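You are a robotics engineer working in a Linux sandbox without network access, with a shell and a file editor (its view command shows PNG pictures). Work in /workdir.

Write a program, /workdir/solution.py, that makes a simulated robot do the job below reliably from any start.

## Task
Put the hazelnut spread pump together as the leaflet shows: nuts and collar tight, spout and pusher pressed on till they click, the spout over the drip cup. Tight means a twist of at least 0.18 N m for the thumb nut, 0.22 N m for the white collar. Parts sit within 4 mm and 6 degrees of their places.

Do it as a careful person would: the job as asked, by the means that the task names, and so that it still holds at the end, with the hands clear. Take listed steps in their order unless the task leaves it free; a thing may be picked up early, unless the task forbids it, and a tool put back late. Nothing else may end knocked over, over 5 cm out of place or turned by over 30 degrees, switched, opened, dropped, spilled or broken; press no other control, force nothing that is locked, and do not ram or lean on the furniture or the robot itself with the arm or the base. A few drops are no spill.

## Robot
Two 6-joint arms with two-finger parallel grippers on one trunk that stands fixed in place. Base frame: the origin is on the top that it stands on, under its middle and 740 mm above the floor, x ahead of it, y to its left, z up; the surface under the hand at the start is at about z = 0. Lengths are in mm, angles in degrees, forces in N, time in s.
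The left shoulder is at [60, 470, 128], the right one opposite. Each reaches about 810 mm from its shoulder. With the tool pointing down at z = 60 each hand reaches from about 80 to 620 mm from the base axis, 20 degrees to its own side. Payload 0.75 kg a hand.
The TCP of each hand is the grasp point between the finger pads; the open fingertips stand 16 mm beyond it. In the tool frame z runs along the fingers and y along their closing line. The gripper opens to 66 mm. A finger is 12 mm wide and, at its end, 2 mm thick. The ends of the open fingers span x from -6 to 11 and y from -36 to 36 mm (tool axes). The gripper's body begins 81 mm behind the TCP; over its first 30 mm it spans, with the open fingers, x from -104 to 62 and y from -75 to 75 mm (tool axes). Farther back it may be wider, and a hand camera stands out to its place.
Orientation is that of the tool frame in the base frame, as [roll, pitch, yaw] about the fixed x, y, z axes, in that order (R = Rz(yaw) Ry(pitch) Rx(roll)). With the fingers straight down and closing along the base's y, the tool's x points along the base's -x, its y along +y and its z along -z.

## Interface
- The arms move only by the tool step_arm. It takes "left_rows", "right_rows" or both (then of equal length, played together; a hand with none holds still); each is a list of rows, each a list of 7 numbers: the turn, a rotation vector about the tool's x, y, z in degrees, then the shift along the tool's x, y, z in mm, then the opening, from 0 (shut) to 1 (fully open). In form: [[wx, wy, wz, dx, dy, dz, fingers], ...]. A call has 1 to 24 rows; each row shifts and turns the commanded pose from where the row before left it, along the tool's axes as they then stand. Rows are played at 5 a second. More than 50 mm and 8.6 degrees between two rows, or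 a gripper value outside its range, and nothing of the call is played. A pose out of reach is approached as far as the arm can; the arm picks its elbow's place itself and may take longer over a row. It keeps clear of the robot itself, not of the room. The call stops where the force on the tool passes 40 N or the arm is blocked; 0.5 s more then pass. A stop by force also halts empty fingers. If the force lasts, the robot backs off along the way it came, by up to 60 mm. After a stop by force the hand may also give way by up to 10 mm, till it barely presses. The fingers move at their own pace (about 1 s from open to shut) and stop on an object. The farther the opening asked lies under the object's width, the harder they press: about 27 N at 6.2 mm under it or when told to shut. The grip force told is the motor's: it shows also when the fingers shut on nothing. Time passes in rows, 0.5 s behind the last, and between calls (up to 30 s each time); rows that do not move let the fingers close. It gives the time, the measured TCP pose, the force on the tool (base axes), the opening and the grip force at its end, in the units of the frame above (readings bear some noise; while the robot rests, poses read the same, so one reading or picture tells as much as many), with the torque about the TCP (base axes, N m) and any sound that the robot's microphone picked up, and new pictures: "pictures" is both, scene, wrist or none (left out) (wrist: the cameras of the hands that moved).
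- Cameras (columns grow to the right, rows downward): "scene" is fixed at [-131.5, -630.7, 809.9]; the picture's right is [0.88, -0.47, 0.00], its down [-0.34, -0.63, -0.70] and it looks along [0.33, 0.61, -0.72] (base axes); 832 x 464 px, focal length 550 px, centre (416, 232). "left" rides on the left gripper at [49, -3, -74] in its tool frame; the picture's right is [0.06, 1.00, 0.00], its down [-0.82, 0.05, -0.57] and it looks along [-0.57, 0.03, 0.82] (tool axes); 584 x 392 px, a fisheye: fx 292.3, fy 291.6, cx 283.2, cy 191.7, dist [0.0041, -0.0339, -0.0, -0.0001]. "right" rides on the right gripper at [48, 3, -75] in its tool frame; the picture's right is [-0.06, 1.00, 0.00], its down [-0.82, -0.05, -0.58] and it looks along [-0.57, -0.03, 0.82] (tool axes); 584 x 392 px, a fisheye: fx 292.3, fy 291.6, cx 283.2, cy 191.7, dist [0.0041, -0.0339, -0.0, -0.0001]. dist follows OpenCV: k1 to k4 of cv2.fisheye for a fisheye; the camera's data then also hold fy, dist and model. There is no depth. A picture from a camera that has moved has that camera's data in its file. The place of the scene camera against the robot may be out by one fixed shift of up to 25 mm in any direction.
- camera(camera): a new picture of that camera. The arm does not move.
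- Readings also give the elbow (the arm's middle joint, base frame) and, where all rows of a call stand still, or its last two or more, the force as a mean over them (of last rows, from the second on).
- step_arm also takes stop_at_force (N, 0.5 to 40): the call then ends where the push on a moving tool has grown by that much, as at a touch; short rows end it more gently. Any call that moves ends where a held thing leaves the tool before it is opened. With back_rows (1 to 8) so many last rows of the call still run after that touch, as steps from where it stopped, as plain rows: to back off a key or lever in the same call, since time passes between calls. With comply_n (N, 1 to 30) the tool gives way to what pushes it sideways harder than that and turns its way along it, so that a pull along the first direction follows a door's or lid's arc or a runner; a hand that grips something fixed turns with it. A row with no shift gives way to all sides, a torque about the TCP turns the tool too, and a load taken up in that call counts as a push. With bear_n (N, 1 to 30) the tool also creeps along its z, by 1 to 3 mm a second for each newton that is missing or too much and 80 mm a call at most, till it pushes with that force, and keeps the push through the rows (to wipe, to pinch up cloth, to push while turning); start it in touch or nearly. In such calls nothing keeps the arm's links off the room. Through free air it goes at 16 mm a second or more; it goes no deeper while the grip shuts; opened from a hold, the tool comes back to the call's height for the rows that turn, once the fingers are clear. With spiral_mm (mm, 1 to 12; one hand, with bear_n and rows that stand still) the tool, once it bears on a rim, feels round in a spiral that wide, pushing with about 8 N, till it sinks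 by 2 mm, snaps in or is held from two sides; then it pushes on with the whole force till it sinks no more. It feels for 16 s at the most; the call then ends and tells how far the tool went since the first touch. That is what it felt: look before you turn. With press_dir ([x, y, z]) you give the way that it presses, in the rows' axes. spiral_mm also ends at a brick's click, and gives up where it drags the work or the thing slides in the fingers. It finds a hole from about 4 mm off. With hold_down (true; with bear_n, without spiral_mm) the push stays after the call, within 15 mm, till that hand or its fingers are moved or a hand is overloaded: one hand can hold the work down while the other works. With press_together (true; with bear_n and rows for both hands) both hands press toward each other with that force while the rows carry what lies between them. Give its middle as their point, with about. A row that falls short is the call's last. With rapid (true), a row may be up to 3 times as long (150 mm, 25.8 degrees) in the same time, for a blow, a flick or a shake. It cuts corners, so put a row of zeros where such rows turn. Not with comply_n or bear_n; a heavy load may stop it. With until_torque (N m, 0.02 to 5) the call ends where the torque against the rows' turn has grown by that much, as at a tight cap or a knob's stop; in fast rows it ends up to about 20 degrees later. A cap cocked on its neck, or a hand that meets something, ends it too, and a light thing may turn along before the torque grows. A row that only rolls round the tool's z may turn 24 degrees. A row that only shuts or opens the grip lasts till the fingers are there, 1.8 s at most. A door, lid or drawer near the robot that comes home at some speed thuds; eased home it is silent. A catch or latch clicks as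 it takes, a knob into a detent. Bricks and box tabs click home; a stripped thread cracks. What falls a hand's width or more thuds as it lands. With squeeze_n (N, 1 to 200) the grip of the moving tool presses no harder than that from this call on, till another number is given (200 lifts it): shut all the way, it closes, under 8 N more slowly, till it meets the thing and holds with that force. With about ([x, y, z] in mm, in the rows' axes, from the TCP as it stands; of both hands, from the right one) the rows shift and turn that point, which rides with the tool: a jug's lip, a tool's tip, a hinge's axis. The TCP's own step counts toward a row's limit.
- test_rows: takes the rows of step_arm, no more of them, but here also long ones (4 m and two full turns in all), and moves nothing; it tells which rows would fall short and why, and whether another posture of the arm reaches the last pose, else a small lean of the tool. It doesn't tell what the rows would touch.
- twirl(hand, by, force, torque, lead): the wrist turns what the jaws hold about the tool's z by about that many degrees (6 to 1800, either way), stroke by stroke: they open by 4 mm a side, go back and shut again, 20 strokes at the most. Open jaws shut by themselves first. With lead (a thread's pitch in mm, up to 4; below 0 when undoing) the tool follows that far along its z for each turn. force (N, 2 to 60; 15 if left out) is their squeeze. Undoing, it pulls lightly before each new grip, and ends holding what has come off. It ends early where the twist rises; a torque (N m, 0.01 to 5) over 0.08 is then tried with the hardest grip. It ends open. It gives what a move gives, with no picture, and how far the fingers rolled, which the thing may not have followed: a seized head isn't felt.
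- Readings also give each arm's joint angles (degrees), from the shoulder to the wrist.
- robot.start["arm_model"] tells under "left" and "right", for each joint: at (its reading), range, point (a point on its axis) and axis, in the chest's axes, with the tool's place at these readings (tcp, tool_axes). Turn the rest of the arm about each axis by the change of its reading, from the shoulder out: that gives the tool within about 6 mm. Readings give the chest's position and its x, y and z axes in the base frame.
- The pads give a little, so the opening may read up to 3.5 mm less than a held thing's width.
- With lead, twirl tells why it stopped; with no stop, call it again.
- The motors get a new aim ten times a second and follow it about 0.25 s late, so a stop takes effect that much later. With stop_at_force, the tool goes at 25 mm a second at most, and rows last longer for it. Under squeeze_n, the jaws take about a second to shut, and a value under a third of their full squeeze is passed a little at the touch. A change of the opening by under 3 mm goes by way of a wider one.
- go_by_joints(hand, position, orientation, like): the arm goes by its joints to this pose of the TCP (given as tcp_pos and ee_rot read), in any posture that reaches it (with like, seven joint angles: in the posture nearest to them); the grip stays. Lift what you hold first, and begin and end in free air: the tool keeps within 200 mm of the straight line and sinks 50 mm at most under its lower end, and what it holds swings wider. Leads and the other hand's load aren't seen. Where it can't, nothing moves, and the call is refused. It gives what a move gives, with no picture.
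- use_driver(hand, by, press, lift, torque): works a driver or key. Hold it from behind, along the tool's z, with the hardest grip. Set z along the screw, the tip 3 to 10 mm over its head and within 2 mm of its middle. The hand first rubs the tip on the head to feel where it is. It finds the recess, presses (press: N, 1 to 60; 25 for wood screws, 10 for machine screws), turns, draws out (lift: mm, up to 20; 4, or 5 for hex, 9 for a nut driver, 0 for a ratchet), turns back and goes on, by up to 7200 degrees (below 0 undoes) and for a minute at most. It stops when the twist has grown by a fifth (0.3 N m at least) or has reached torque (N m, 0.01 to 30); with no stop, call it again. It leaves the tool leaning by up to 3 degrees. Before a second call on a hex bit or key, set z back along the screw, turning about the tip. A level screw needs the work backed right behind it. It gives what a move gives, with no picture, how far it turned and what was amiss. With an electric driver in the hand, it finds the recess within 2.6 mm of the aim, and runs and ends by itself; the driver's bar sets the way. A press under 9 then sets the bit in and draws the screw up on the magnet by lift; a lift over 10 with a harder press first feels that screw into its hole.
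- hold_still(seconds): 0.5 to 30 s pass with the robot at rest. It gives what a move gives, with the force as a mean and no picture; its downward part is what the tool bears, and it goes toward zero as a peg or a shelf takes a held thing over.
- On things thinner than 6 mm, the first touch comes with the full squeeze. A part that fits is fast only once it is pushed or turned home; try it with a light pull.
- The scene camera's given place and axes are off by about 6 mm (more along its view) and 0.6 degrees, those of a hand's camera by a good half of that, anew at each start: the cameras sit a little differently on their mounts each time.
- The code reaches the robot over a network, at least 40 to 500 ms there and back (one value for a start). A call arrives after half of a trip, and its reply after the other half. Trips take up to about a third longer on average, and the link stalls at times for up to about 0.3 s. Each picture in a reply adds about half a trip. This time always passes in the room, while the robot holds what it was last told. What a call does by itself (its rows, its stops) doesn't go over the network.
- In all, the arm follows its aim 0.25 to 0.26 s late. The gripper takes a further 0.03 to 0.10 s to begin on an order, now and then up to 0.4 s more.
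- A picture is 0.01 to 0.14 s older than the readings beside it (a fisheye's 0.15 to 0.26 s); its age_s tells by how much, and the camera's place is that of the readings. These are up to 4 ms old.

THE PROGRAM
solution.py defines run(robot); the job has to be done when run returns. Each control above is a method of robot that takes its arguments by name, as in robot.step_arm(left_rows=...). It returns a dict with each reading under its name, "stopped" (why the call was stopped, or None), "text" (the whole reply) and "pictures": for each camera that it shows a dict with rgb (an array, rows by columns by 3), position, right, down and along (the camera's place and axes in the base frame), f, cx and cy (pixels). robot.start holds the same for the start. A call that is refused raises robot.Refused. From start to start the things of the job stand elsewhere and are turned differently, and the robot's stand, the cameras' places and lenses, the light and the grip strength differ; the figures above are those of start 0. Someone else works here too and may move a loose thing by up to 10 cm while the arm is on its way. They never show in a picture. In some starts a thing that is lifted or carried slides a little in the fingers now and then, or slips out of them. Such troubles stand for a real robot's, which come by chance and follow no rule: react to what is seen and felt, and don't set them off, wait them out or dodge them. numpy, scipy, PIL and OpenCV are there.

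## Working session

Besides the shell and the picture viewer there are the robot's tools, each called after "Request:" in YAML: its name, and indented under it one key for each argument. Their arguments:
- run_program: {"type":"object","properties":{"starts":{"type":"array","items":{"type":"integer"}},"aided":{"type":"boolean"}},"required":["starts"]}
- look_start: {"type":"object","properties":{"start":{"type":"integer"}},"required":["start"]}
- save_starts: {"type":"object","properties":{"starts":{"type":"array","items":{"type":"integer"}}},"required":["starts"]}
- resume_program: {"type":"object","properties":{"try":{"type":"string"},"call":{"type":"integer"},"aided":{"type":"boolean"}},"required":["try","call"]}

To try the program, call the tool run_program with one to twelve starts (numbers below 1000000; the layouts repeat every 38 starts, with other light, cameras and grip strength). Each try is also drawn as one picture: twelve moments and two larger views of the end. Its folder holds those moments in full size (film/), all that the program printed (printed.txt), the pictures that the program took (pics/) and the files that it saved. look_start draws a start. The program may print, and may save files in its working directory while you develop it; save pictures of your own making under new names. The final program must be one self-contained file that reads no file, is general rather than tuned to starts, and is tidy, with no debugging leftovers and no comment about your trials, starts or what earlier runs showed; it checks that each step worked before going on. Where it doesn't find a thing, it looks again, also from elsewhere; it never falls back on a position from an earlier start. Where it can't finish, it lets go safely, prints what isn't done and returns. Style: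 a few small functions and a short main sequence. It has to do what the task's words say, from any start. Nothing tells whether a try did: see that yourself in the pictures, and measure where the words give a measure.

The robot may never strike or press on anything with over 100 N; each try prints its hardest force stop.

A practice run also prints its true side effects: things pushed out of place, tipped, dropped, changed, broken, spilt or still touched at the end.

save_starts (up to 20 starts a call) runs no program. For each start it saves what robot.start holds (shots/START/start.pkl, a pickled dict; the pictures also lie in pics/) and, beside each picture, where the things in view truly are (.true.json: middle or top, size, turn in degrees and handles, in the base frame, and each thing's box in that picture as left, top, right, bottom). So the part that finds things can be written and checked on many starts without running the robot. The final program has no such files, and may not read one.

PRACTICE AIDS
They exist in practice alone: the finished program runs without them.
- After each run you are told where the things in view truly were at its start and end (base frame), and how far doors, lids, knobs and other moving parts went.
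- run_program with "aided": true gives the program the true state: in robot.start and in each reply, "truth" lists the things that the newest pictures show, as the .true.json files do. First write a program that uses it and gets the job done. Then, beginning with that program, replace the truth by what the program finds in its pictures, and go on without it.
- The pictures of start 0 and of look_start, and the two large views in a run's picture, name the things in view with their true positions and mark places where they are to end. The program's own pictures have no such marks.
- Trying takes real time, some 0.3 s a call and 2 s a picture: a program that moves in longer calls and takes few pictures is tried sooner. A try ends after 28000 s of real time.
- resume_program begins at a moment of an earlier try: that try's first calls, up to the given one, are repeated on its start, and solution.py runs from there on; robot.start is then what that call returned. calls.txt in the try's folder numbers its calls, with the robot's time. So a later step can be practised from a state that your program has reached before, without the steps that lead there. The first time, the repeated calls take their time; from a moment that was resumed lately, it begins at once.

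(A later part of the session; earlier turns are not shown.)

```bash
cd /workdir; for f in src/d*.py src/e*.py; do echo "=== $f"; cat $f; done
```

```text
=== src/d_finding.py
# ---------------------------------------------------------------- measuring and finding

ON_TABLE = (0.01, 0.01, 30, 30, 30, 0.01)
CAMERA_SLACK = (0.04, 0.04, 0.04, 0.2, 0.2, 0.2)
RIGID = (0.001,) * 6
CELL, LEVELS = 4, (4, 12, 22, 45, 75, 105, 180)
TILTS = {"barrel": (0, 87.4), "spring": (0, 90), "piston": (0, 94.8), "thumb nut": (0, 90), "portion ring": (0, 90)}


def edge_terms(shot, things, scene, pivots, moved, spread):
    """How far the edges in a shot lie from those of the things, and how that changes with steps about the pivots."""
    owners, points, pixels, normals, weights = shot.outline(things, scene)
    way, sharp = nearest_edges(shot.slopes(FINE), pixels, normals, spread)
    slope = ((shot.pixels(points + 0.01 * np.eye(3)[:, None]) - pixels) * normals).sum(2).T * 100
    columns = []
    for back, signs in zip([*inv(pivots) @ shot.camera(), np.eye(4)], moved + [[-1] * len(things)]):
        along = slope @ back[:3, :3].T * np.array(signs)[owners, None]
        columns += [np.radians(np.cross(carry(back, points), along)), along]
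    return np.hstack(columns), way, weights * sharp


def fit(shots, scene, loose, slack=RIGID, passes=(4, 2.5, 1.5, 1, 1)):
    """Moves the loose things (thing, pivot, spread of its six steps) till their edges lie on those in the shots."""
    movers, pivots, spreads = map(list, zip(*loose))
    things = [t for t in scene if any(t.rides_on(m) for m in movers)]
    moved = [[t.rides_on(m) for t in things] for m in movers]
    starts, errors = [(m.place, m.place @ inv(m.pose)) for m in movers], [s.error for s in shots]
    frames = np.array(pivots + [s.camera() for s in shots])
    prior = np.diag(np.concatenate(spreads + list(np.broadcast_to(slack, (len(shots), 6)))) ** -2.0)
    steps, shared = np.zeros(len(prior)), 6 * len(movers)
    for spread in passes:
        terms, change = [edge_terms(shot, things, scene, pivots, moved, spread) for shot in shots], np.zeros(len(prior))
        for _ in range(3):
            firmness, pull = prior.copy(), -prior @ steps
            for k, (slope, way, weights) in enumerate(terms):
                own = np.r_[:shared, shared + 6 * k + np.arange(6)]
                weighted = slope.T * weights / (1 + ((way - slope @ change[own]) / (0.5 * spread + 0.1)) ** 2) ** 2
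                firmness[np.ix_(own, own)] += weighted @ slope
                pull[own] += weighted @ way
            change = np.linalg.solve(firmness, pull)
        steps += change
        moves = frames @ as_pose(steps.reshape(-1, 6)) @ inv(frames)
        for mover, (place, to_base), move in zip(movers, starts, moves):
            mover.place = to_base @ move @ inv(to_base) @ place
        for shot, error, move in zip(shots, errors, moves[len(movers):]):
            shot.error = move @ error
    return np.sqrt(np.diag(inv(firmness))).reshape(-1, 6)


def slide(thing, shots, scene, moves):
    """Moves the thing by that one of the moves which puts its edges on the most contrast."""
    merit = np.zeros(len(moves))
    for shot in shots:
        _, points, _, normals, weights = shot.outline([t for t in scene if t.rides_on(thing)], scene)
        few = slice(None, None, 1 + len(points) // 150)
        pixels = shot.pixels(carry(inv(shot.camera()) @ moves @ shot.camera(), points[few]))
        sharp = contrast(shot.slopes(COARSE), pixels, normals[few])
        merit += (sharp / (sharp + 2) * lookup(shot.clear, pixels)) @ weights[few] * few.step
    thing.put(moves[merit.argmax()] @ thing.pose, thing.base)


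def match(thing, shots, scene, trust=0):
    """The share of the thing's edges that the shots show where they should be; with trust, few edges tell little."""
    found, total = trust / 2, trust + 5
    for shot in shots:
        _, _, pixels, normals, weights = shot.outline([t for t in scene if t.rides_on(thing)], scene)
        way, sharp = nearest_edges(shot.slopes(FINE), pixels, normals, 1)
        found, total = found + (weights * np.sqrt(sharp) * np.exp(-way**2 / 2)).sum(), total + weights.sum()
    return found / total


def best_views(shots, point, count):
    """The shots that show a point from nearest."""
    def distance(shot):
        local = carry(inv(shot.camera()), point)
        return norm(local) + 500 * (lookup(shot.clear, shot.pixels(local[None]))[0] == 0)
    return sorted(shots, key=distance)[:count]


class Plan:
    """How many of the shots show each colour at the spots of level planes over the table."""

    def __init__(self, shots, low=(-200, -720), high=(860, 720)):
        self.shots, self.shares = shots, {}
        self.spots = x, y = np.mgrid[low[0]:high[0]:CELL, low[1]:high[1]:CELL]
        for level in LEVELS:
            spots, counts = np.float32(np.dstack([x, y, 0 * x + level, 0 * x + 1])), np.zeros((len(COLOURS) + 1, x.size))
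            for shot in shots:
                points = cv2.transform(spots, inv(shot.camera())[:3])
                colours = cv2.remap(shot.colours, np.float32(shot.pixels(points)), None, cv2.INTER_NEAREST)
                counts[colours.ravel(), np.arange(x.size)] += (np.einsum("ijk,ijk->ij", points, points).ravel() / 300**2) ** -1.5
            self.shares[level] = dict(zip(COLOURS, np.float32(counts[1:] / (counts[1:].sum(0) + 0.02)).reshape(-1, *x.shape)))

    def table(self):
        """The table top, as a flat box."""
        bare = cv2.morphologyEx(np.uint8(self.shares[LEVELS[0]]["table"] > 0.6), cv2.MORPH_OPEN, np.ones((7, 7)))
        _, patches, sizes, _ = cv2.connectedComponentsWithStats(bare)
        middle, size, angle = cv2.minAreaRect(np.float32(self.spots[:, patches == 1 + sizes[1:, -1].argmax()].T))
        return Solid("table", (size[0] / 2, size[1] / 2), -5000, 5000, 0, shift(*middle) @ turn("z", angle))

    def likeness(self, thing, stride):
        """For each shift of the thing from the origin: how far it has its colours there, and table around it."""
        reach = int(thing.radius / CELL / stride) + 4
        x, y = CELL * stride * np.mgrid[-reach:reach + 1, -reach:reach + 1]
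        top, footprint, inside, around, areas = carry(thing.pose, thing.hull)[:, 2].max(), np.inf, [], [], []

        def mean(share, mask):
            return cv2.filter2D(share[::stride, ::stride], -1, np.float32(mask / mask.sum()), borderType=cv2.BORDER_CONSTANT)

        for level in [level for level in LEVELS if level < top + 1]:
            points, shares = np.dstack([x, y, 0 * x + level]), self.shares[level]
            distances = np.array([s.distance(carry(inv(thing.pose @ s.place), points)) for s in thing.coloured])
            footprint = np.minimum(footprint, distances.min(0))
            for colour in {s.colour for s, d in zip(thing.coloured, distances) if d.min() < stride}:
                cut = distances[[s.colour == colour for s in thing.coloured]].min(0) < stride
                plain = colour in ("light", "dark")
                share = (0.5 * shares[colour] + 0.5 * (shares["light"] + shares["dark"])) if plain else shares[colour]
                inside.append(np.log(mean(share, cut) + 0.01))
                around.append(mean(shares["table"], abs(footprint - 9) < 5))
                areas.append(cut.sum() * (1 if plain else 4))
        return np.exp(2 * np.average(inside, 0, areas)) * (np.average(around, 0, areas) + 0.05)

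    def guesses(self, thing, tilt):
        """Poses of the thing at that tilt with their likeness, the likeliest first."""
        found, rest, stride = [], thing.resting(tilt), 1 + int(thing.radius / 90)
        for yaw in [0] if thing.round and not tilt else np.arange(0, 360, 7.5 if thing.radius > 50 else 15):
            thing.put(turn("z", yaw) @ rest)
            likeness = self.likeness(thing, stride)
            peaks = np.argwhere((likeness == cv2.dilate(likeness, np.ones((7, 7)))) & (likeness > 0.03))
            found += [(likeness[i, j], shift(*self.spots[:, i * stride, j * stride]) @ thing.pose) for i, j in peaks]
        return sorted(found, key=lambda guess: -guess[0])


def sideways(reach):
    return shift(*grid(*[np.linspace(-reach, reach, 15)] * 2))


def refit(thing, shots, scene, reach):
    """Fits a thing on the table to the shots, within some reach of where it is; gives how well it matches."""
    slide(thing, shots, scene, sideways(reach))
    fit(shots, scene, [(thing, shift(*thing.centre()), ON_TABLE)], passes=(4, 2.5, 1.5, 1))
    return match(thing, shots, scene)


def find(thing, plan, scene, table):
    """Puts the thing where colours and edges speak most for it; gives how well they do."""
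    others, best = [t for t in scene if not t.rides_on(thing)], (0, thing.pose)
    for tilt in TILTS.get(thing.name, [0]):
        tried, first = [], 0
        for likeness, pose in plan.guesses(thing, tilt):
            hull = carry(pose, thing.hull[::7])
            core = hull.mean(0) + (hull - hull.mean(0)) * np.resize([1, 0.1, 0.4, 0.7], len(hull))[:, None]
            if len(tried) > 5 or likeness < 0.45 * first:
                break
            if (any(norm(hull - h, axis=1).mean() < 0.3 * thing.radius + 8 for h in tried)
                    or np.mean(table.distance(carry(inv(table.place), hull)) > -12) > 0.35
                    or any(np.mean(t.distance(core) < 1) > 0.12 for t in others)):
                continue
            tried, first = tried + [hull], first or likeness
            thing.put(pose)
            merit = refit(thing, best_views(plan.shots, thing.centre(), 7), scene, 8 + thing.radius / 6)
            LOG.append((thing.name, tilt, likeness, merit, thing.pose))  # dev
            best = max(best, (merit * likeness**0.5, thing.pose), key=lambda b: b[0])
        if best[0] > 0.33:
            break
    thing.put(best[1])
    return best[0]
=== src/e_hand.py
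# ---------------------------------------------------------------- moving a hand

WIDEST, FARTHEST, OVER_ALL, SAG = 66, 595, 170, 26
REST = np.array([15.0, -25, 95, 5, 120, -45])
GRIP_POINT, WRIST_POINT = shift(1, 0, 8), (0, 0, -WRIST)
BODY_BALLS = np.array([(0, y, -98, 26) for y in (-60, -30, 0, 30, 60)] + [(x, 0, -106, 28) for x in (-40, -62, -84)]
                      + [(48, 0, -86, 24), (0, 0, -135, 48), (0, 0, -185, 48)])


def raised(pose, height):
    return shift(z=height) @ pose


def swung(pose, pivot, point, way):
    """A pose turned about a pivot so that a point (both in its own frame) goes a short way."""
    pivot, point = carry(pose, [pivot, point])
    arm = point - pivot
    return shift(*pivot) @ as_pose([*np.degrees(np.cross(arm, way) / (arm @ arm)), 0, 0, 0]) @ shift(*-pivot) @ pose


def blend(start, end, count):
    """Poses on the straight way from one pose to another."""
    share = np.arange(1, count + 1)[:, None] / count
    poses = start @ as_pose(share * as_steps(inv(start) @ end) * (1, 1, 1, 0, 0, 0))
    poses[:, :3, 3] += share * (end[:3, 3] - start[:3, 3])
    return poses


def rows_needed(start, end, pace):
    steps = as_steps(inv(start) @ end)
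    return max(norm(steps[:3]) / 8, norm(steps[3:]) / pace)


def finger_balls(gap):
    """Balls (x, y, z and radius in the tool's frame) along the outer edges of the fingers."""
    back, across, side = grid([0, 9, 20, 33, 47, 60, 73], [0, 0.5, 1], [1, -1])
    x = (1 - across) * (-2.4 - 0.36 * back) + across * (7.5 + 0.28 * back)
    return np.c_[x, side * (gap / 2 + 1.3 + 0.43 * back), 15.7 - back, back / 9]


class Hand(Arm):
    """An arm that moves. It is sent to a goal (joint angles) plus a bias that makes up for the joints' give."""

    def __init__(self, robot, name):
        super().__init__(name, robot.start)
        self.robot, self.other, self.load, self.opening, self.clicks = robot, self, None, WIDEST, 0
        self.take_up()

    @property
    def pose(self):
        return self.tool()

    def meant(self):
        return self.tool(self.goal)

    def lag(self):
        """How far the hand is above its goal."""
        return self.pose[2, 3] - self.meant()[2, 3]

    def push(self):
        """How hard the hand bears down, beyond the joints' friction."""
        return self.reply.get(self.name + "_mean force", self.reply[self.name + "_ft_force"])[2] - 3.5

    def twist(self):
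        """The torque against a right-hand turn about the tool's z."""
        return -np.dot(self.reply[self.name + "_ft_torque"], self.reading()[:3, 2])

    def spans(self, part):
        width = GRIPS[part.name].width
        return max(width - 4, 0.9) < self.gap() < width + 5

    def holds(self):
        return self.load is not None and self.spans(self.load)

    def call(self, control, **arguments):
        self.reply = self.other.reply = getattr(self.robot, control)(**arguments)
        self.clicks += "click" in self.reply["text"]

    def take_up(self):
        """Goes on from where the robot itself has left the arm."""
        self.goal, self.bias = self.joints(), np.zeros(6)
        self.aim = links(self.side, self.goal)[2]

    def fix_aim(self):
        """Gives the arm its commanded pose outright, as rows only change it. To be done in free air."""
        aim = links(self.side, self.goal)[2]
        angles = Rotation.from_matrix(aim[:3, :3]).as_euler("xyz", degrees=True)
        with contextlib.suppress(self.robot.Refused):
            self.call("go_by_joints", hand=self.name, position=aim[:3, 3].tolist(), orientation=angles.tolist(),
                      like=self.reply[self.name + "_joint angles"])
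            self.aim, self.bias = aim, np.zeros(6)

    def send(self, steps, still, **options):
        """Plays steps; tells whether they got to the end or were stopped by the torque asked for."""
        rows = [[*map(float, step), self.opening / WIDEST] for step in steps + [np.zeros(6)] * still]
        for first in range(0, len(rows), 24):
            self.call("step_arm", **{self.name + "_rows": rows[first:first + 24]}, **options)
            if why := self.reply["stopped"]:
                self.take_up()
                self.other.fix_aim()
                if "torque" not in why:
                    raise Trouble(why)
                return False
        return True

    def play(self, path, still=2):
        """Takes the joints along a path."""
        steps = []
        for self.goal in path:
            aim = links(self.side, self.goal + self.bias)[2]
            for pose in blend(self.aim, aim, int(rows_needed(self.aim, aim, 48) / 1.03) + 1):
                steps.append(as_steps(inv(self.aim) @ pose))
                self.aim = pose
        self.send(steps, still)

    def roll(self, by, pace=24, still=1, **options):
        """Turns the last joint alone."""
        count = int(abs(by) / pace) + 1
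        self.goal, self.aim = self.goal - (0, 0, 0, 0, 0, self.side * by), self.aim @ turn("z", by)
        return self.send([(0, 0, by / count, 0, 0, 0)] * count, still, **options)

    def grip(self, opening, squeeze=200):
        self.opening = min(opening, WIDEST)
        self.send([], 1, squeeze_n=squeeze)

    def arc(self, start, end):
        """A path on which all joints turn evenly."""
        rough = self.tool(np.linspace(start, end, 9))
        count = max(sum(rows_needed(a, b, 40) for a, b in zip(rough, rough[1:])), abs(end - start).max() / 7)
        return np.linspace(start, end, int(count * 1.1) + 2)[1:]

    def rise(self, pose, height, pace=30):
        """A path straight up from a pose, drawn in toward the shoulder where it would be out of reach."""
        poses = raised(pose, np.linspace(0, height, int(height / pace) + 2))
        wrist = poses[:, :3, 3] - WRIST * poses[:, :3, 2] - self.shoulder
        inward = np.minimum(np.sqrt((FARTHEST + 4) ** 2 - wrist[:, 2] ** 2) / norm(wrist[:, :2], axis=1) - 1, 0)
        poses[:, :2, 3] += wrist[:, :2] * inward[:, None]
        return np.clip(self.solve(poses)[0], *(JOINT_RANGE + (2, -2)).T)

    def lift(self, height):
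        self.play(self.rise(self.meant(), height + max(self.lag(), 0), 14)[1:], still=3)

    def eagerness(self):
        """How many mm the hand may sink for one mm asked: far out it is more than one, as the shoulder sticks."""
        lower = self.solve(raised(self.meant(), -2))[0]
        lower[1] = self.goal[1]
        return max(1, (self.meant() - self.tool(lower))[2, 3] / 2)

    def nudge(self, pose, tip, drop, gain):
        """Goes to a pose's place and turn, but only so much down. With a gain, it makes up for the sideways error
        of the tip; as the large joints stick, the wrist alone does that for the last mm."""
        level = raised(self.meant(), self.lag())
        off = (carry(self.pose, WRIST_POINT) - carry(level, WRIST_POINT)) * (1, 1, 0)
        level = swung(level, tip, WRIST_POINT, unit(off) * min(norm(off), 2.5))
        self.bias = np.clip(self.bias - gain * (self.joints() - self.solve(level)[0]), -3, 3)
        end = raised(pose, self.meant()[2, 3] - drop / self.eagerness() - pose[2, 3])
        self.play(self.solve(blend(self.meant(), end, int(rows_needed(self.meant(), end, 7)) + 1))[0])

    def settle(self, pose, tips=GRIP_POINT[None, :3, 3], near=0.5):
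        """Comes down to a pose in steps, till the tips (points in the tool's frame) are there."""
        for count in range(24):
            miss = carry(self.pose, tips) - carry(pose, tips)
            aside, above = norm(miss[:, :2], axis=1).max(), miss[:, 2].mean()
            if aside < near * (1 + count / 8) and -2.5 < above < 1.3:
                return note("settled", count, aside, above, self.lag())  # dev
                return
            drop = max(0.7 * above, above - 5, 2) if above > 1.3 else min(above, -4) if above < -2.5 else 0
            self.nudge(pose, tips.mean(0), drop, 0.7 if count else 0)
        if aside > 4 * near or abs(above) > 4:
            raise Trouble("the hand does not come to rest at its place")

    def look(self):
        return Shot(self, self.robot.camera(camera=self.name)["pictures"][self.name])
```

```bash
cd /workdir; for f in src/f*.py src/g*.py; do echo "=== $f"; cat $f; done
```

```text
=== src/f_planning.py
# ---------------------------------------------------------------- planning

TURNS, LEANS = np.arange(0, 360, 15), np.array([0, 8, 16, 24, 32, 40, 48, 60, 75, 90, -8, -16, -24, -32, -40, -48])
WORK_RANGE = np.array([(-25, 125), (-60, 66), (6, 165), (-120, 120), (15, 122), (-171, 171)])
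APPROACH_GAP, RELEASE_GAP = 18, 10
Grip = collections.namedtuple("Grip", "height width wall", defaults=[0])
Move = collections.namedtuple("Move", "cost hand grip end")
GRIPS = {"drip cup": Grip(12.5, 2.4, (26.5, 34)), "liner": Grip(79, 2.6, 47.8), "cover": Grip(17, 43), "thumb nut": Grip(12.5, 26.3),
         "barrel": Grip(118, 40.5), "ball": Grip(11, 15.5), "spring": Grip(60, 23), "piston": Grip(80, 11.5), "collar": Grip(18, 54),
         "portion ring": Grip(12.5, 23.5), "spout": Grip(16, 26.5), "pusher": Grip(14, 39.5)}


def grips_of(part):
    """The tool's poses in a part's frame, by turn about the part's axis and by lean, and what speaks against each."""
    height, width, wall = GRIPS[part.name]
    turns, leans, sides = np.meshgrid(TURNS, LEANS, [1, -1] if wall else [0], indexing="ij")
    off = np.resize(wall, 2)[turns // 90 % 2] * sides
    poses = turn("z", turns) @ shift(0, off, height + np.minimum(abs(leans), 40) / 20) @ turn("y", 180 - leans) @ inv(GRIP_POINT)
    cost = (leans / np.where(leans > 0, 24, 12)) ** 2 + np.where((turns % 90 > 0) & (not np.isscalar(wall)), np.inf, 0)
    balls = BODY_BALLS if wall else np.vstack([BODY_BALLS, finger_balls(width + 4)])
    for solid in part.solids:
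        cost[(solid.distance(carry(inv(solid.place) @ poses, balls[:, :3])) < balls[:, 3]).any(-1)] = np.inf
    return poses.reshape(len(TURNS), -1, 4, 4), cost.reshape(len(TURNS), -1)


class Bench:
    """The robot's hands and all that is known of the table."""

    def __init__(self, robot):
        self.robot, self.hands = robot, [Hand(robot, name) for name in SIDES]
        self.hands[0].other, self.hands[1].other = self.hands[::-1]
        self.scene, self.table, self.surveys = [Thing("stand", np.eye(4))], None, 0

    def named(self, name):
        return [thing for thing in self.scene if thing.name == name]

    @property
    def housing(self):
        return self.named("housing")[0]

    def clearance(self, hand, joints, gap, apart=None, load=()):
        """How near the arm, with points of a load in the tool's frame, comes to anything at each of these joint angles."""
        elbow, wrist, tool = shift(*hand.errors[6:9]) @ np.array(links(hand.side, joints + hand.errors[:6]))
        balls = np.vstack([finger_balls(gap), BODY_BALLS] + [(*point, 3) for point in load])
        forearm = np.linspace(elbow[:, :3, 3], wrist[:, :3, 3], 6, axis=1)
        points, radii = np.hstack([carry(tool, balls[:, :3]), forearm]), np.r_[balls[:, 3], [45] * 6]
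        walls = np.where(points[..., 0] > 100, 60 - self.table.distance(carry(inv(self.table.place), points)), 99)
        room = np.minimum(3 * points[..., 2] - 2 * radii, walls)
        for thing in self.scene:
            near = norm(points - thing.centre(), axis=-1) < thing.radius + 90
            if thing is not apart and near.any():
                room[near] = np.minimum(room[near], thing.distance(points[near]))
        return (room - radii).min(1)

    def strain(self, hand, part, tools, lift, gap, slant=0.15):
        """What speaks against each of these tool poses, to be reached from so much above; infinite where one won't do."""
        cost = np.where(abs(tools[..., 2, 1]) < slant, 0.0, np.inf)
        for height in (lift, lift / 2, 0):
            joints, reach = hand.solve(raised(tools, height))
            cost[((joints < WORK_RANGE[:, 0]) | (joints > WORK_RANGE[:, 1])).any(-1) | (reach > FARTHEST)] = np.inf
            left = np.isfinite(cost)
            if left.any():
                room = self.clearance(hand, joints[left], gap, part)
                cost[left] += (np.where(room < 0.5, np.inf, 3 / (1 + abs(room))) + (np.maximum(reach[left] - 555, 0) / 45) ** 2
                               + (joints[left, 3] / 120) ** 2 + (joints[left, 5] / 250) ** 2)
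        return cost

    def choose_grip(self, part, start, end, lift):
        """The best Move of a part from one pose to another, or to one that looks alike."""
        grips, cost = grips_of(part)
        width, best = GRIPS[part.name].width, Move(np.inf, None, None, None)
        alike = range(len(TURNS)) if part.round else [0] if part.name == "spout" else [0, len(TURNS) // 2]
        for hand in self.hands:
            taking = cost + self.strain(hand, part, start @ grips, 45, min(width + APPROACH_GAP, WIDEST))
            if np.isfinite(taking).any():
                leaving = self.strain(hand, part, end @ grips, lift, min(width + RELEASE_GAP, WIDEST))
                both = np.array([taking + np.roll(leaving, -k, 0) for k in alike])
                k, i, j = np.unravel_index(both.argmin(), both.shape)
                if both.min() < best.cost:
                    best = Move(both.min(), hand, grips[i, j], end @ turn("z", TURNS[alike[k]]))
        return best

    def free_spots(self, part):
        """Upright poses on the table with room around them, first those that both hands reach well."""
        spots = np.transpose(grid(np.arange(100, 501, 25), np.arange(-400, 401, 25), [12]))
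        room = np.min([t.distance(spots) for t in self.scene if not t.rides_on(part)]
                      + [-self.table.distance(carry(inv(self.table.place), spots))], 0)
        middle = part.middle * (1, 1, 0)
        spots = spots[room > norm((part.hull - middle)[:, :2], axis=1).max() + 25]
        while len(spots):
            spot = spots[norm((spots - (230, 0, 12)) * (1, 1.5, 0), axis=1).argmin()]
            spots = spots[norm(spots - spot, axis=1) > 70]
            for yaw in [0] if part.round else range(0, 360 if part.name == "spout" else 180, 60):
                yield shift(*spot[:2]) @ turn("z", yaw) @ shift(*-middle)

    def choose_ferry(self, part, end, lift):
        """The first Move of two that take a part to a pose by way of the table."""
        best, least = Move(np.inf, None, None, None), np.inf
        for count, spot in enumerate(self.free_spots(part)):
            if least < 6 + count / 2:
                break
            if (move := self.choose_grip(part, part.pose, spot, 45)).cost < least:
                if (cost := move.cost + self.choose_grip(part, spot, end, lift).cost) < least:
                    best, least = move, cost
        return best._replace(cost=least)

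    def choose_stroke(self, part):
        """The hand, its pose in the part's frame and the rolls from there, for turning a part about its axis."""
        best, rolls, (height, width, _) = (0, None, None, None), np.arange(-150, 151, 10), GRIPS[part.name]
        seat = self.housing.pose @ part.seat
        for hand, lean, aside in itertools.product(self.hands, range(0, 43, 3), (0, 30, -30)):
            x, y, _ = carry(inv(seat), hand.shoulder)
            middle = (turn("z", np.degrees(np.arctan2(-y, -x)) + aside) @ shift(z=height + lean / 20)
                      @ turn("y", 180 - lean) @ shift(z=-GRIP_POINT[2, 3]))
            fine = np.isfinite(self.strain(hand, part, seat @ middle @ turn("z", rolls), 8, width + RELEASE_GAP, 0.27))
            first, last = rolls[~fine & (rolls <= 0)].max(initial=-160) + 10, rolls[~fine & (rolls >= 0)].min(initial=160) - 10
            if first <= -20 <= 20 <= last and (merit := (last - first) / (1 + lean / 10 + abs(aside) / 200)) > best[0]:
                best = merit, hand, middle, (first, last)
        if not best[0]:
            raise Trouble(f"no hand can turn the {part.name}")
        return best[1:]

    def go_above(self, hand, pose):
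        """Takes a hand up, over everything, and to above a pose; the other hand makes room."""
        if abs(hand.other.goal - REST).max() > 1:
            self.park(hand.other)
        self.travel(hand, pose)

    def travel(self, hand, pose):
        load = carry(hand.load.place, hand.load.hull[::9]) if hand.load else np.zeros((0, 3))
        low, ways = np.vstack([finger_balls(hand.gap())[:, :3], BODY_BALLS[:, :3] * 1.2, load]), []
        for height, tuck in itertools.product(OVER_ALL + np.arange(0, 161, 40), (0, 0.5, 1)):
            up, down = (hand.rise(p, max(height - carry(p, low)[:, 2].min(), 0)) for p in (hand.meant(), pose))
            between = (up[-1] + down[-1]) / 2
            between += tuck * (REST - between) * (0, 1, 1, 0, 1, 0)
            across = np.vstack([hand.arc(up[-1], between), hand.arc(between, down[-1])])
            ways.append((self.clearance(hand, np.vstack([up[-1:], across]), hand.gap(), hand.load, load).min(), up, across))
            if ways[-1][0] > SAG + 12:
                break
        room, up, across = max(ways, key=lambda way: way[0])
        if room < 25: note("travel", hand.name, len(ways), room)  # dev
        if room < 3:
            raise Trouble("there is no free way for the hand")
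        hand.play(up[1:], still=0)
        hand.fix_aim()
        hand.play(across, still=3)

    def go_down(self, hand, pose):
        """Takes a hand from above a pose down to it, in two stages, as it may hang well below its goal."""
        for last in (False, True):
            end = raised(pose, -hand.lag() if last else SAG)
            if (drop := hand.meant()[2, 3] - end[2, 3]) > 3:
                hand.play(hand.rise(end, drop)[-2::-1], still=3)

    def park(self, hand):
        self.travel(hand, hand.tool(REST))
        hand.play(hand.arc(hand.goal, REST))
=== src/g_looking.py
# ---------------------------------------------------------------- keeping track of things

SURVEY = np.array([REST, (20, -5, 75, -10, 90, -90), (25, 5, 65, -20, 120, -110), (45, -10, 80, -15, 100, -110),
                   (65, 5, 70, -30, 95, -110), (72, -10, 80, -20, 110, -55), (80, -20, 90, 0, 115, 20), (50, 5, 65, 20, 115, 40),
                   (15, 10, 60, 30, 120, 60), (30, -10, 85, 25, 115, 25), (40, -20, 90, 0, 110, -45), (20, -10, 80, 5, 120, -45),
                   (15, -20, 90, -5, 115, -20)])
EASIEST_FIRST = ["housing", "leaflet", "liner", "block", "cover", "barrel", "collar", "drip cup", "pusher", "portion ring",
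                 "thumb nut", "thumb nut", "piston", "spout", "spring"]
BALL_REST, NOWHERE = shift(93, 0, 27), shift(z=-1000)
IN_HAND, IN_VIEW, AS_BEFORE = (2, 4, 3, 3, 0.8, 3), (0.25, 0.25, 1, 3, 3, 1.5), (0.05, 0.05, 0.1, 0.4, 0.4, 0.3)
PLAY = collections.defaultdict(lambda: (0.5, 0.5, 0.01, 0.6, 0.6, 0.7), {
    "drip cup": (1, 1, 2, 1.5, 1.5, 1), "cover": (0.15, 0.15, 0.4, 0.6, 0.6, 0.3), "barrel": (0.2, 0.2, 0.01, 0.6, 0.6, 0.5),
    "piston": (2.5, 2.5, 0.01, 1, 1, 1.5), "spout": (2, 2, 4, 1, 1, 1.5), "pusher": (2, 2, 0.01, 1, 1, 1.5)})
SEEN = 0.27


def look_over_table(bench):
    """Pictures of the whole table, by one empty hand after the other; each time from somewhat other places."""
    shots, aside = [], np.sin(2.2 * bench.surveys) * np.array([6, 0, 0, 0, 0, -20])
    bench.surveys += 1
    for hand in [hand for hand in bench.hands if not hand.load]:
        hand.opening = WIDEST
        for joints in SURVEY + aside:
            hand.play(hand.arc(hand.goal, joints), still=3)
            shots.append(hand.look())
        hand.play(hand.arc(hand.goal, REST), still=0)
    return shots


def find_things(bench, plan):
    """Finds all things on the table that these pictures do not show in their known places."""
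    loose, missing = [thing for thing in bench.scene if thing.base is None and thing.name in EASIEST_FIRST], []
    for thing in loose:
        if thing.place is NOWHERE or refit(thing, best_views(plan.shots, thing.centre(), 7), bench.scene, 8) < 0.35:
            thing.put(NOWHERE)
            missing.append(thing)
    for thing in missing:
        merit = find(thing, plan, bench.scene, bench.table)
        note("found", thing.name, merit, thing.pose[:3, 3], thing.pose[2, 2], things=[thing])  # dev


def survey(bench):
    """Calibrates the arms and finds all things."""
    for hand in bench.hands:
        hand.play(np.vstack([hand.arc(hand.goal, drawn_in := np.r_[hand.goal[0], REST[1:]]), hand.arc(drawn_in, REST)]))
        hand.fix_aim()
    shots = look_over_table(bench)
    for hand in bench.hands:
        sight_camera(hand, [shot for shot in shots if shot.arm is hand])
    calibrate(bench.hands, shots)
    for hand in bench.hands:
        hand.table_tint = table_tint([shot for shot in shots if shot.arm is hand])
    plan = Plan(shots)
    bench.table = plan.table()
    bench.scene += [Thing(name, NOWHERE) for name in EASIEST_FIRST]
    find_things(bench, plan)
    bench.scene.append(ball := Thing("ball", BALL_REST))
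    ball.base = bench.named("block")[0]


def upright(pose):
    """That pose, standing flat on the table."""
    return shift(*pose[:2, 3]) @ turn("z", np.degrees(np.arctan2(pose[1, 0], pose[0, 0])))


def check_on_table(bench, hand, part):
    """Finds a part anew close to where it was, and waits till it keeps still."""
    thing = part.base or part
    for _ in range(5):
        before, shot = thing.centre(), hand.look()
        merit = refit(thing, [shot], bench.scene, 8)
        note("  on table", merit, thing.centre() - before, shot=shot, things=[part])  # dev
        if merit < SEEN:
            break
        if norm(thing.centre() - before) < 3:
            return
        hand.call("hold_still", seconds=1)
    raise Trouble(f"the {part.name} is not where it was")


def check_load(bench, hand):
    """Finds how the load sits in the fingers; gives the picture."""
    part, shot, pivot = hand.load, hand.look(), hand.pose @ GRIP_POINT
    before = part.place  # dev
    steps = grid([0], np.arange(-6, 6.1, 2), [0], np.arange(-4, 4.1), [0], np.arange(-4, 8.1))
    slide(part, [shot], bench.scene, pivot @ as_pose(np.transpose(steps)) @ inv(pivot))
    fit([shot], bench.scene, [(part, pivot, IN_HAND)])
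    merit = match(part, [shot], bench.scene)
    note("  load", merit, hand.gap(), as_steps(inv(GRIP_POINT) @ part.place @ inv(before) @ GRIP_POINT), shot=shot, things=[part])  # dev
    if not hand.holds() or merit < 0.15:
        raise Trouble(f"the {part.name} does not sit in the fingers")
    return shot


def measure_pump(bench, shots):
    """Finds the pump, and each part within its play, as these shots have it: so the arm's remaining errors drop out."""
    housing, parts = bench.housing, [t for t in bench.scene if t.base is bench.housing]
    before = housing.pose  # dev
    housing.put(upright(housing.pose))
    for part in parts:
        part.place = part.seat
    slide(housing, shots, bench.scene, sideways(7))
    pivots = [(part, part.pose @ shift(z=110 * (part.name == "barrel")), PLAY[part.name]) for part in parts]
    fit(shots, bench.scene, [(housing, housing.pose @ shift(z=100), IN_VIEW)] + pivots, CAMERA_SLACK)
    merit = match(housing, shots, bench.scene)
    for shot in shots: note("  pump", merit, as_steps(inv(before) @ housing.pose), shot=shot, things=[housing] + parts, parts=True)  # dev
    if merit < SEEN:
        raise Trouble("the pump is not where it was")


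def view_pump(bench, hand, tool):
    """Measures the pump with the empty hand, from either side of a tool pose over it."""
    for height in range(25, 200, 20):
        views = np.array([hand.rise(tool @ shift(y=y), height)[-1] for y in (0, 35, -35)])
        if bench.clearance(hand, views, WIDEST).min() > SAG:
            break
    hand.opening, shots = WIDEST, []
    bench.go_above(hand, hand.tool(views[0]))
    bench.go_down(hand, hand.tool(views[0]))
    for joints in views[1:]:
        hand.play(hand.arc(hand.goal, joints), still=3)
        shots.append(hand.look())
    measure_pump(bench, shots)
```

```bash
cd /workdir; for f in src/h*.py src/i*.py; do echo "=== $f"; cat $f; done
```

```text
=== src/h_handling.py
# ---------------------------------------------------------------- handling parts

def take(bench, hand, part, grip):
    """Grips a part where it is and lifts it."""
    hand.opening = min(GRIPS[part.name].width + APPROACH_GAP, WIDEST)
    bench.go_above(hand, raised(part.pose @ grip, 45))
    check_on_table(bench, hand, part)
    bench.go_down(hand, raised(part.pose @ grip, 45))
    check_on_table(bench, hand, part)
    hand.settle(part.pose @ grip, near=0.8)
    check_on_table(bench, hand, part)
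    hand.grip(0)
    aside = (inv(grip) @ inv(part.pose) @ hand.pose)[1, 3]
    hand.load, hand.taken_from = part, (part.pose, part.base)
    part.put(shift(*hand.pose[:3, 1] * aside) @ part.pose, hand)
    hand.lift(55)
    check_load(bench, hand)


def bring(bench, hand, pose):
    """Takes the load to a pose in free air and looks how it sits now; gives the picture."""
    bench.go_above(hand, pose @ inv(hand.load.place))
    bench.go_down(hand, pose @ inv(hand.load.place))
    return check_load(bench, hand)


def tips_of(part):
    """The points of a held part that have to hit their mark, in the tool's frame."""
    return (part.place @ np.array(STUDS if part.name == "cover" else [np.eye(4)]))[:, :3, 3]


def feel_round(hand, radius):
    """Rubs the load round in a circle, from the wrist, and turns it to and fro a little."""
    centre, tip, poses = hand.meant(), tips_of(hand.load).mean(0), []
    for angle in range(0, 391, 30):
        about = shift(*carry(centre, tip)) @ turn("z", 1.5 * np.sin(np.radians(3 * angle))) @ shift(*-carry(centre, tip))
        poses.append(swung(about @ centre, WRIST_POINT, tip, radius * turn("z", angle)[:3, 0]))
    hand.play(hand.solve(np.array([*poses, centre]))[0], still=3)


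def lower(hand, target, entry, end):
    """Lowers the load, which enters at one height over the target and rests at another; it feels for the way in."""
    part, radii = hand.load, [2, 3, 4, 5]
    tool, tips = target @ inv(part.place), tips_of(part)
    if part.pose[2, 3] - target[2, 3] > entry + 3:
        hand.settle(raised(tool, entry + 5), tips)
    while (height := part.pose[2, 3] - target[2, 3]) > end - 2.5:
        note("    lower", height, "push", hand.push(), hand.lag(), (carry(hand.pose, tips) - carry(tool, tips))[:, :2].ravel(), hand.reply[hand.name + "_ft_force"], things=[part])  # dev
        if not hand.holds():
            raise Trouble(f"the {part.name} has left the fingers")
        if hand.push() < 3 and hand.lag() < 15:
            drop = 2.5 if height > entry - 5 or hand.push() > 1.5 else np.clip((height - end) / 2, 2.5, 12)
            hand.nudge(tool, tips.mean(0), drop, 0.5 * (height > entry + 2))
        elif height < end + 3.5:
            return
        elif radii:
            feel_round(hand, radii.pop(0))
            if part.pose[2, 3] - target[2, 3] < height - 2:
                tool = raised(hand.pose, tool[2, 3] - hand.pose[2, 3])
        else:
            raise Trouble(f"the {part.name} does not go in")


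def press_home(hand, target, entry):
    """Presses the load down, harder and harder, till it clicks."""
    part, clicks = hand.load, hand.clicks
    tool, tips = target @ inv(part.place), tips_of(part)
    hand.settle(raised(tool, entry + 5), tips)
    for force, radius in ((5, 0), (5, 2), (12, 2), (18, 3), (25, 0)):
        while hand.push() < force and hand.clicks == clicks and (height := part.pose[2, 3] - target[2, 3]) > -28:
            note("    press", height, "push", hand.push(), hand.lag(), (carry(hand.pose, tips) - carry(tool, tips))[:, :2].ravel(), hand.reply[hand.name + "_ft_force"], things=[part])  # dev
            hand.nudge(tool, tips.mean(0), 2.5 + (height < entry - 5), 0.5 * (height > entry + 2))
        if radius and hand.clicks == clicks:
            feel_round(hand, radius)
    note("    pressed", part.pose[2, 3] - target[2, 3], hand.push(), hand.clicks - clicks, things=[part])  # dev
    hand.lift(max(target[2, 3] - part.pose[2, 3], 0) + 4)
    if hand.clicks == clicks:
        raise Trouble(f"the {part.name} does not click")


def let_go(hand):
    hand.load = None
    hand.grip(hand.gap() + RELEASE_GAP)
    hand.lift(50)


def set_down(bench, hand, pose, base=None):
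    """Puts the load down on the table, or on a thing."""
    with contextlib.suppress(Trouble):
        bring(bench, hand, raised(pose, 30))
    if norm((hand.load.pose - pose)[:2, 3]) > 20:
        raise Trouble(f"the {hand.load.name} cannot be put down")
    lower(hand, pose, 0, 0)
    hand.load.put(pose, base)
    let_go(hand)


def shut_on(hand, part, squeeze=200):
    hand.grip(0, squeeze)
    if not hand.spans(part):
        raise Trouble(f"the fingers have missed the {part.name}")


def tighten(hand, part, idle):
    """Turns on slowly, till the twist is well over what is asked for or the fingers slip; gives the twist that held."""
    twists = [0]
    shut_on(hand, part)
    while len(twists) < 12 and max(twists) - 0.08 < twists[-1] < 1.75 * THREADS[part.name].tight:
        hand.roll(4.5, still=2)
        twists.append(hand.twist() - idle)
    note("  tighten", np.round(twists, 2).tolist(), idle, hand.gap(), things=[part])  # dev
    return np.mean(sorted(twists)[-2:]), 4.5 * (len(twists) - 1)


def screw(bench, part):
    """Turns a part down its thread, stroke by stroke, and tightens it: the twist has to show in two grips."""
    hand, middle, (first, last) = bench.choose_stroke(part)
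    (pitch, tight), home, opened = THREADS[part.name], SEATS[part.name], GRIPS[part.name].width + RELEASE_GAP
    squeeze, idles, meets, tries, shown = 200 if middle[2, 2] < -0.993 else 12, [0.04], False, 0, 0
    note("strokes", hand.name, first, last, np.degrees(np.arccos(-middle[2, 2])), hand.solve(bench.housing.pose @ part.seat @ middle))  # dev

    def tool(roll):
        return shift(*(part.pose - bench.housing.pose @ part.seat)[:3, 3]) @ bench.housing.pose @ part.seat @ middle @ turn("z", roll)

    hand.opening = min(opened, WIDEST)
    bench.go_above(hand, raised(tool(0), 30))
    bench.go_down(hand, raised(tool(0), 30))
    for count in range(int(450 * (part.seat[2, 3] - home) / pitch / (last - first)) + 14):
        start = max(first, -25) if meets else first
        if meets or count % 3 == 0:
            hand.roll(-as_steps(inv(tool(0)) @ hand.meant())[2], still=3)
            measure_pump(bench, [hand.look()])
        hand.roll(start - as_steps(inv(tool(0)) @ hand.meant())[2], still=2)
        hand.settle(tool(start), near=0.7)
        if meets:
            twist, turned = tighten(hand, part, np.median(idles))
            meets, tries = twist > 0.6 * tight, tries + 1
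            shown += twist > tight * max(1.05, 1.5 - 0.08 * tries)
            if shown == 2:
                let_go(hand)
                return hand
        else:
            shut_on(hand, part, squeeze)
            to_go = 360 * (part.seat[2, 3] - home) / pitch
            meets = not hand.roll(last - first, 24 if to_go > last - first + 150 else 9, until_torque=0.1)
            turned = (as_steps(inv(tool(0)) @ hand.pose)[2] - first)
            idles += [] if meets else [hand.twist()]
            note("  stroke", count, turned, meets, hand.twist(), (hand.pose - tool(0))[:3, 3], hand.reply[hand.name + "_ft_force"], hand.gap(), things=[part])  # dev
        part.place = part.seat = raised(part.seat, max(-pitch * turned / 360, home - part.seat[2, 3]))
        hand.grip(opened)
        if meets and not hand.bias.any():
            hand.lift(30)
            hand.fix_aim()
    raise Trouble(f"the {part.name} does not get tight")
=== src/i_job.py
# ---------------------------------------------------------------- the job

Step = collections.namedtuple("Step", "name onto spot entry end")
Thread = collections.namedtuple("Thread", "pitch tight")
SEATS = {"drip cup": 7, "liner": 13.5, "cover": 107, "thumb nut": 113, "barrel": 23, "ball": 30, "spring": 32, "piston": 102,
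         "collar": 121, "portion ring": 149, "spout": 178, "pusher": 203}
THREADS, CLICKING = {"thumb nut": Thread(1, 0.18), "collar": Thread(3, 0.22)}, ("spout", "pusher")
STEPS = [Step("drip cup", "housing", (0, -102), 2, 0), Step("liner", "housing", (0, 0), 69, 0), Step("cover", "housing", (0, 0), 20, 0),
         Step("thumb nut", "housing", (72, 0), 14, 6), Step("thumb nut", "housing", (-72, 0), 14, 6),
         Step("barrel", "cover", (0, 0), 108, 0), Step("ball", "barrel", (0, 0), 116, 119), Step("spring", "barrel", (0, 0), 113, 68),
         Step("piston", "barrel", (0, 0), 43, 0), Step("collar", "piston", (0, 0), 49, 10), Step("portion ring", "piston", (0, 0), 45, 0),
         Step("spout", "piston", (0, 0), 16, 0), Step("pusher", "spout", (0, 0), 12, 0)]


def target_of(bench, step, seat):
    """The seat in the pump, shifted with the top of the part that it goes onto."""
    onto, pose = bench.named(step.onto)[0], bench.housing.pose @ seat
    if onto is bench.housing:
        return pose
    top = (0, 0, onto.hull[:, 2].max())
    return shift(*(carry(onto.pose, top) - carry(bench.housing.pose @ onto.seat, top))[:2]) @ pose


def choose_move(bench, step, part):
    end = bench.housing.pose @ shift(*step.spot, SEATS[step.name] + step.end)
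    return bench.choose_grip(part, part.pose, end, max(step.entry - step.end, 0) + 20)


def fetch(bench, step, part):
    """Takes a part in a grip that also suits its seat, if need be by way of the table; gives the seat as turned for that grip."""
    move = choose_move(bench, step, part)
    if move.cost > 9 and part.name != "ball":
        end = bench.housing.pose @ shift(*step.spot, SEATS[step.name] + step.end)
        ferry = bench.choose_ferry(part, end, max(step.entry - step.end, 0) + 20)
        note("ferry?", move.cost, ferry.cost)  # dev
        if ferry.cost + 4 < move.cost:
            note("== ferry", step.name, ferry.hand.name, ferry.end[:3, 3], "lean", np.degrees(np.arcsin(-ferry.grip[2, 0])))  # dev
            take(bench, ferry.hand, part, ferry.grip)
            set_down(bench, ferry.hand, ferry.end)
            move = choose_move(bench, step, part)
    if move.hand is None:
        raise Trouble(f"no hand can take the {part.name} to its place")
    note("==", step.name, move.cost, move.hand.name, move.hand.solve(part.pose @ move.grip), move.hand.solve(move.end @ move.grip), "lean", np.degrees(np.arcsin(-move.grip[2, 0])))  # dev
    seat = raised(inv(bench.housing.pose) @ move.end, -step.end)
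    view_pump(bench, move.hand, raised(move.end, step.entry - step.end) @ move.grip)
    take(bench, move.hand, part, move.grip)
    return seat


def insert(bench, step, part, seat):
    """Brings the held part into its seat and lets it go there."""
    hand, housing = part.base, bench.housing
    shot = bring(bench, hand, raised(target_of(bench, step, seat), step.entry + 25))
    before = housing.pose  # dev
    fit([shot], bench.scene, [(housing, housing.pose @ shift(z=100), AS_BEFORE)], passes=(2.5, 1.5, 1))
    merit = match(housing, [shot], bench.scene, trust=30)
    note("  over", merit, as_steps(inv(before) @ housing.pose), shot=shot, things=[t for t in bench.scene if t.rides_on(housing)] + [part])  # dev
    if merit < SEEN:
        raise Trouble("the pump is not where it was")
    target = target_of(bench, step, seat)
    if part.name in CLICKING:
        press_home(hand, target, step.entry)
    else:
        for _ in range(3):
            lower(hand, target, step.entry, step.end)
            check_load(bench, hand)
            if part.pose[2, 3] - target[2, 3] < step.end + 5:
                break
        else:
            raise Trouble(f"the {part.name} slides in the fingers")
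    part.base, part.place = housing, raised(seat, step.end * (part.name in THREADS))
    part.seat = part.place
    let_go(hand)
    measure_pump(bench, [hand.look()])


def clear_hands(bench):
    """Puts back what the hands hold, and takes them out of the way."""
    for hand in bench.hands:
        if hand.holds():
            hand.lift(40)
            set_down(bench, hand, *hand.taken_from)
        elif hand.opening == 0:
            if hand.load:
                hand.load.put(NOWHERE)
            let_go(hand)
    for hand in bench.hands:
        bench.park(hand)


def do_step(bench, step):
    """Does a step of the leaflet; after trouble it looks over the table and tries again."""
    part = None
    for attempt in range(ATTEMPTS):
        try:
            if attempt:
                clear_hands(bench)
                find_things(bench, Plan(look_over_table(bench)))
            if part is None or part.base is not bench.housing:
                part = min((t for t in bench.named(step.name) if t.base is not bench.housing), key=lambda t: choose_move(bench, step, t).cost)
                insert(bench, step, part, fetch(bench, step, part))
            if part.name in THREADS:
                measure_pump(bench, [screw(bench, part).look()])
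            return True
        except (Trouble, bench.robot.Refused) as trouble:
            print(f"{step.name}: {trouble}")
    return False


ATTEMPTS = 5


def run(robot):
    bench = Bench(robot)
    survey(bench)
    to_do = list(itertools.dropwhile(lambda step: do_step(bench, step), STEPS))
    clear_hands(bench)
    print("Not done: " + ", ".join(step.name for step in to_do) if to_do else "The pump is put together.")
```

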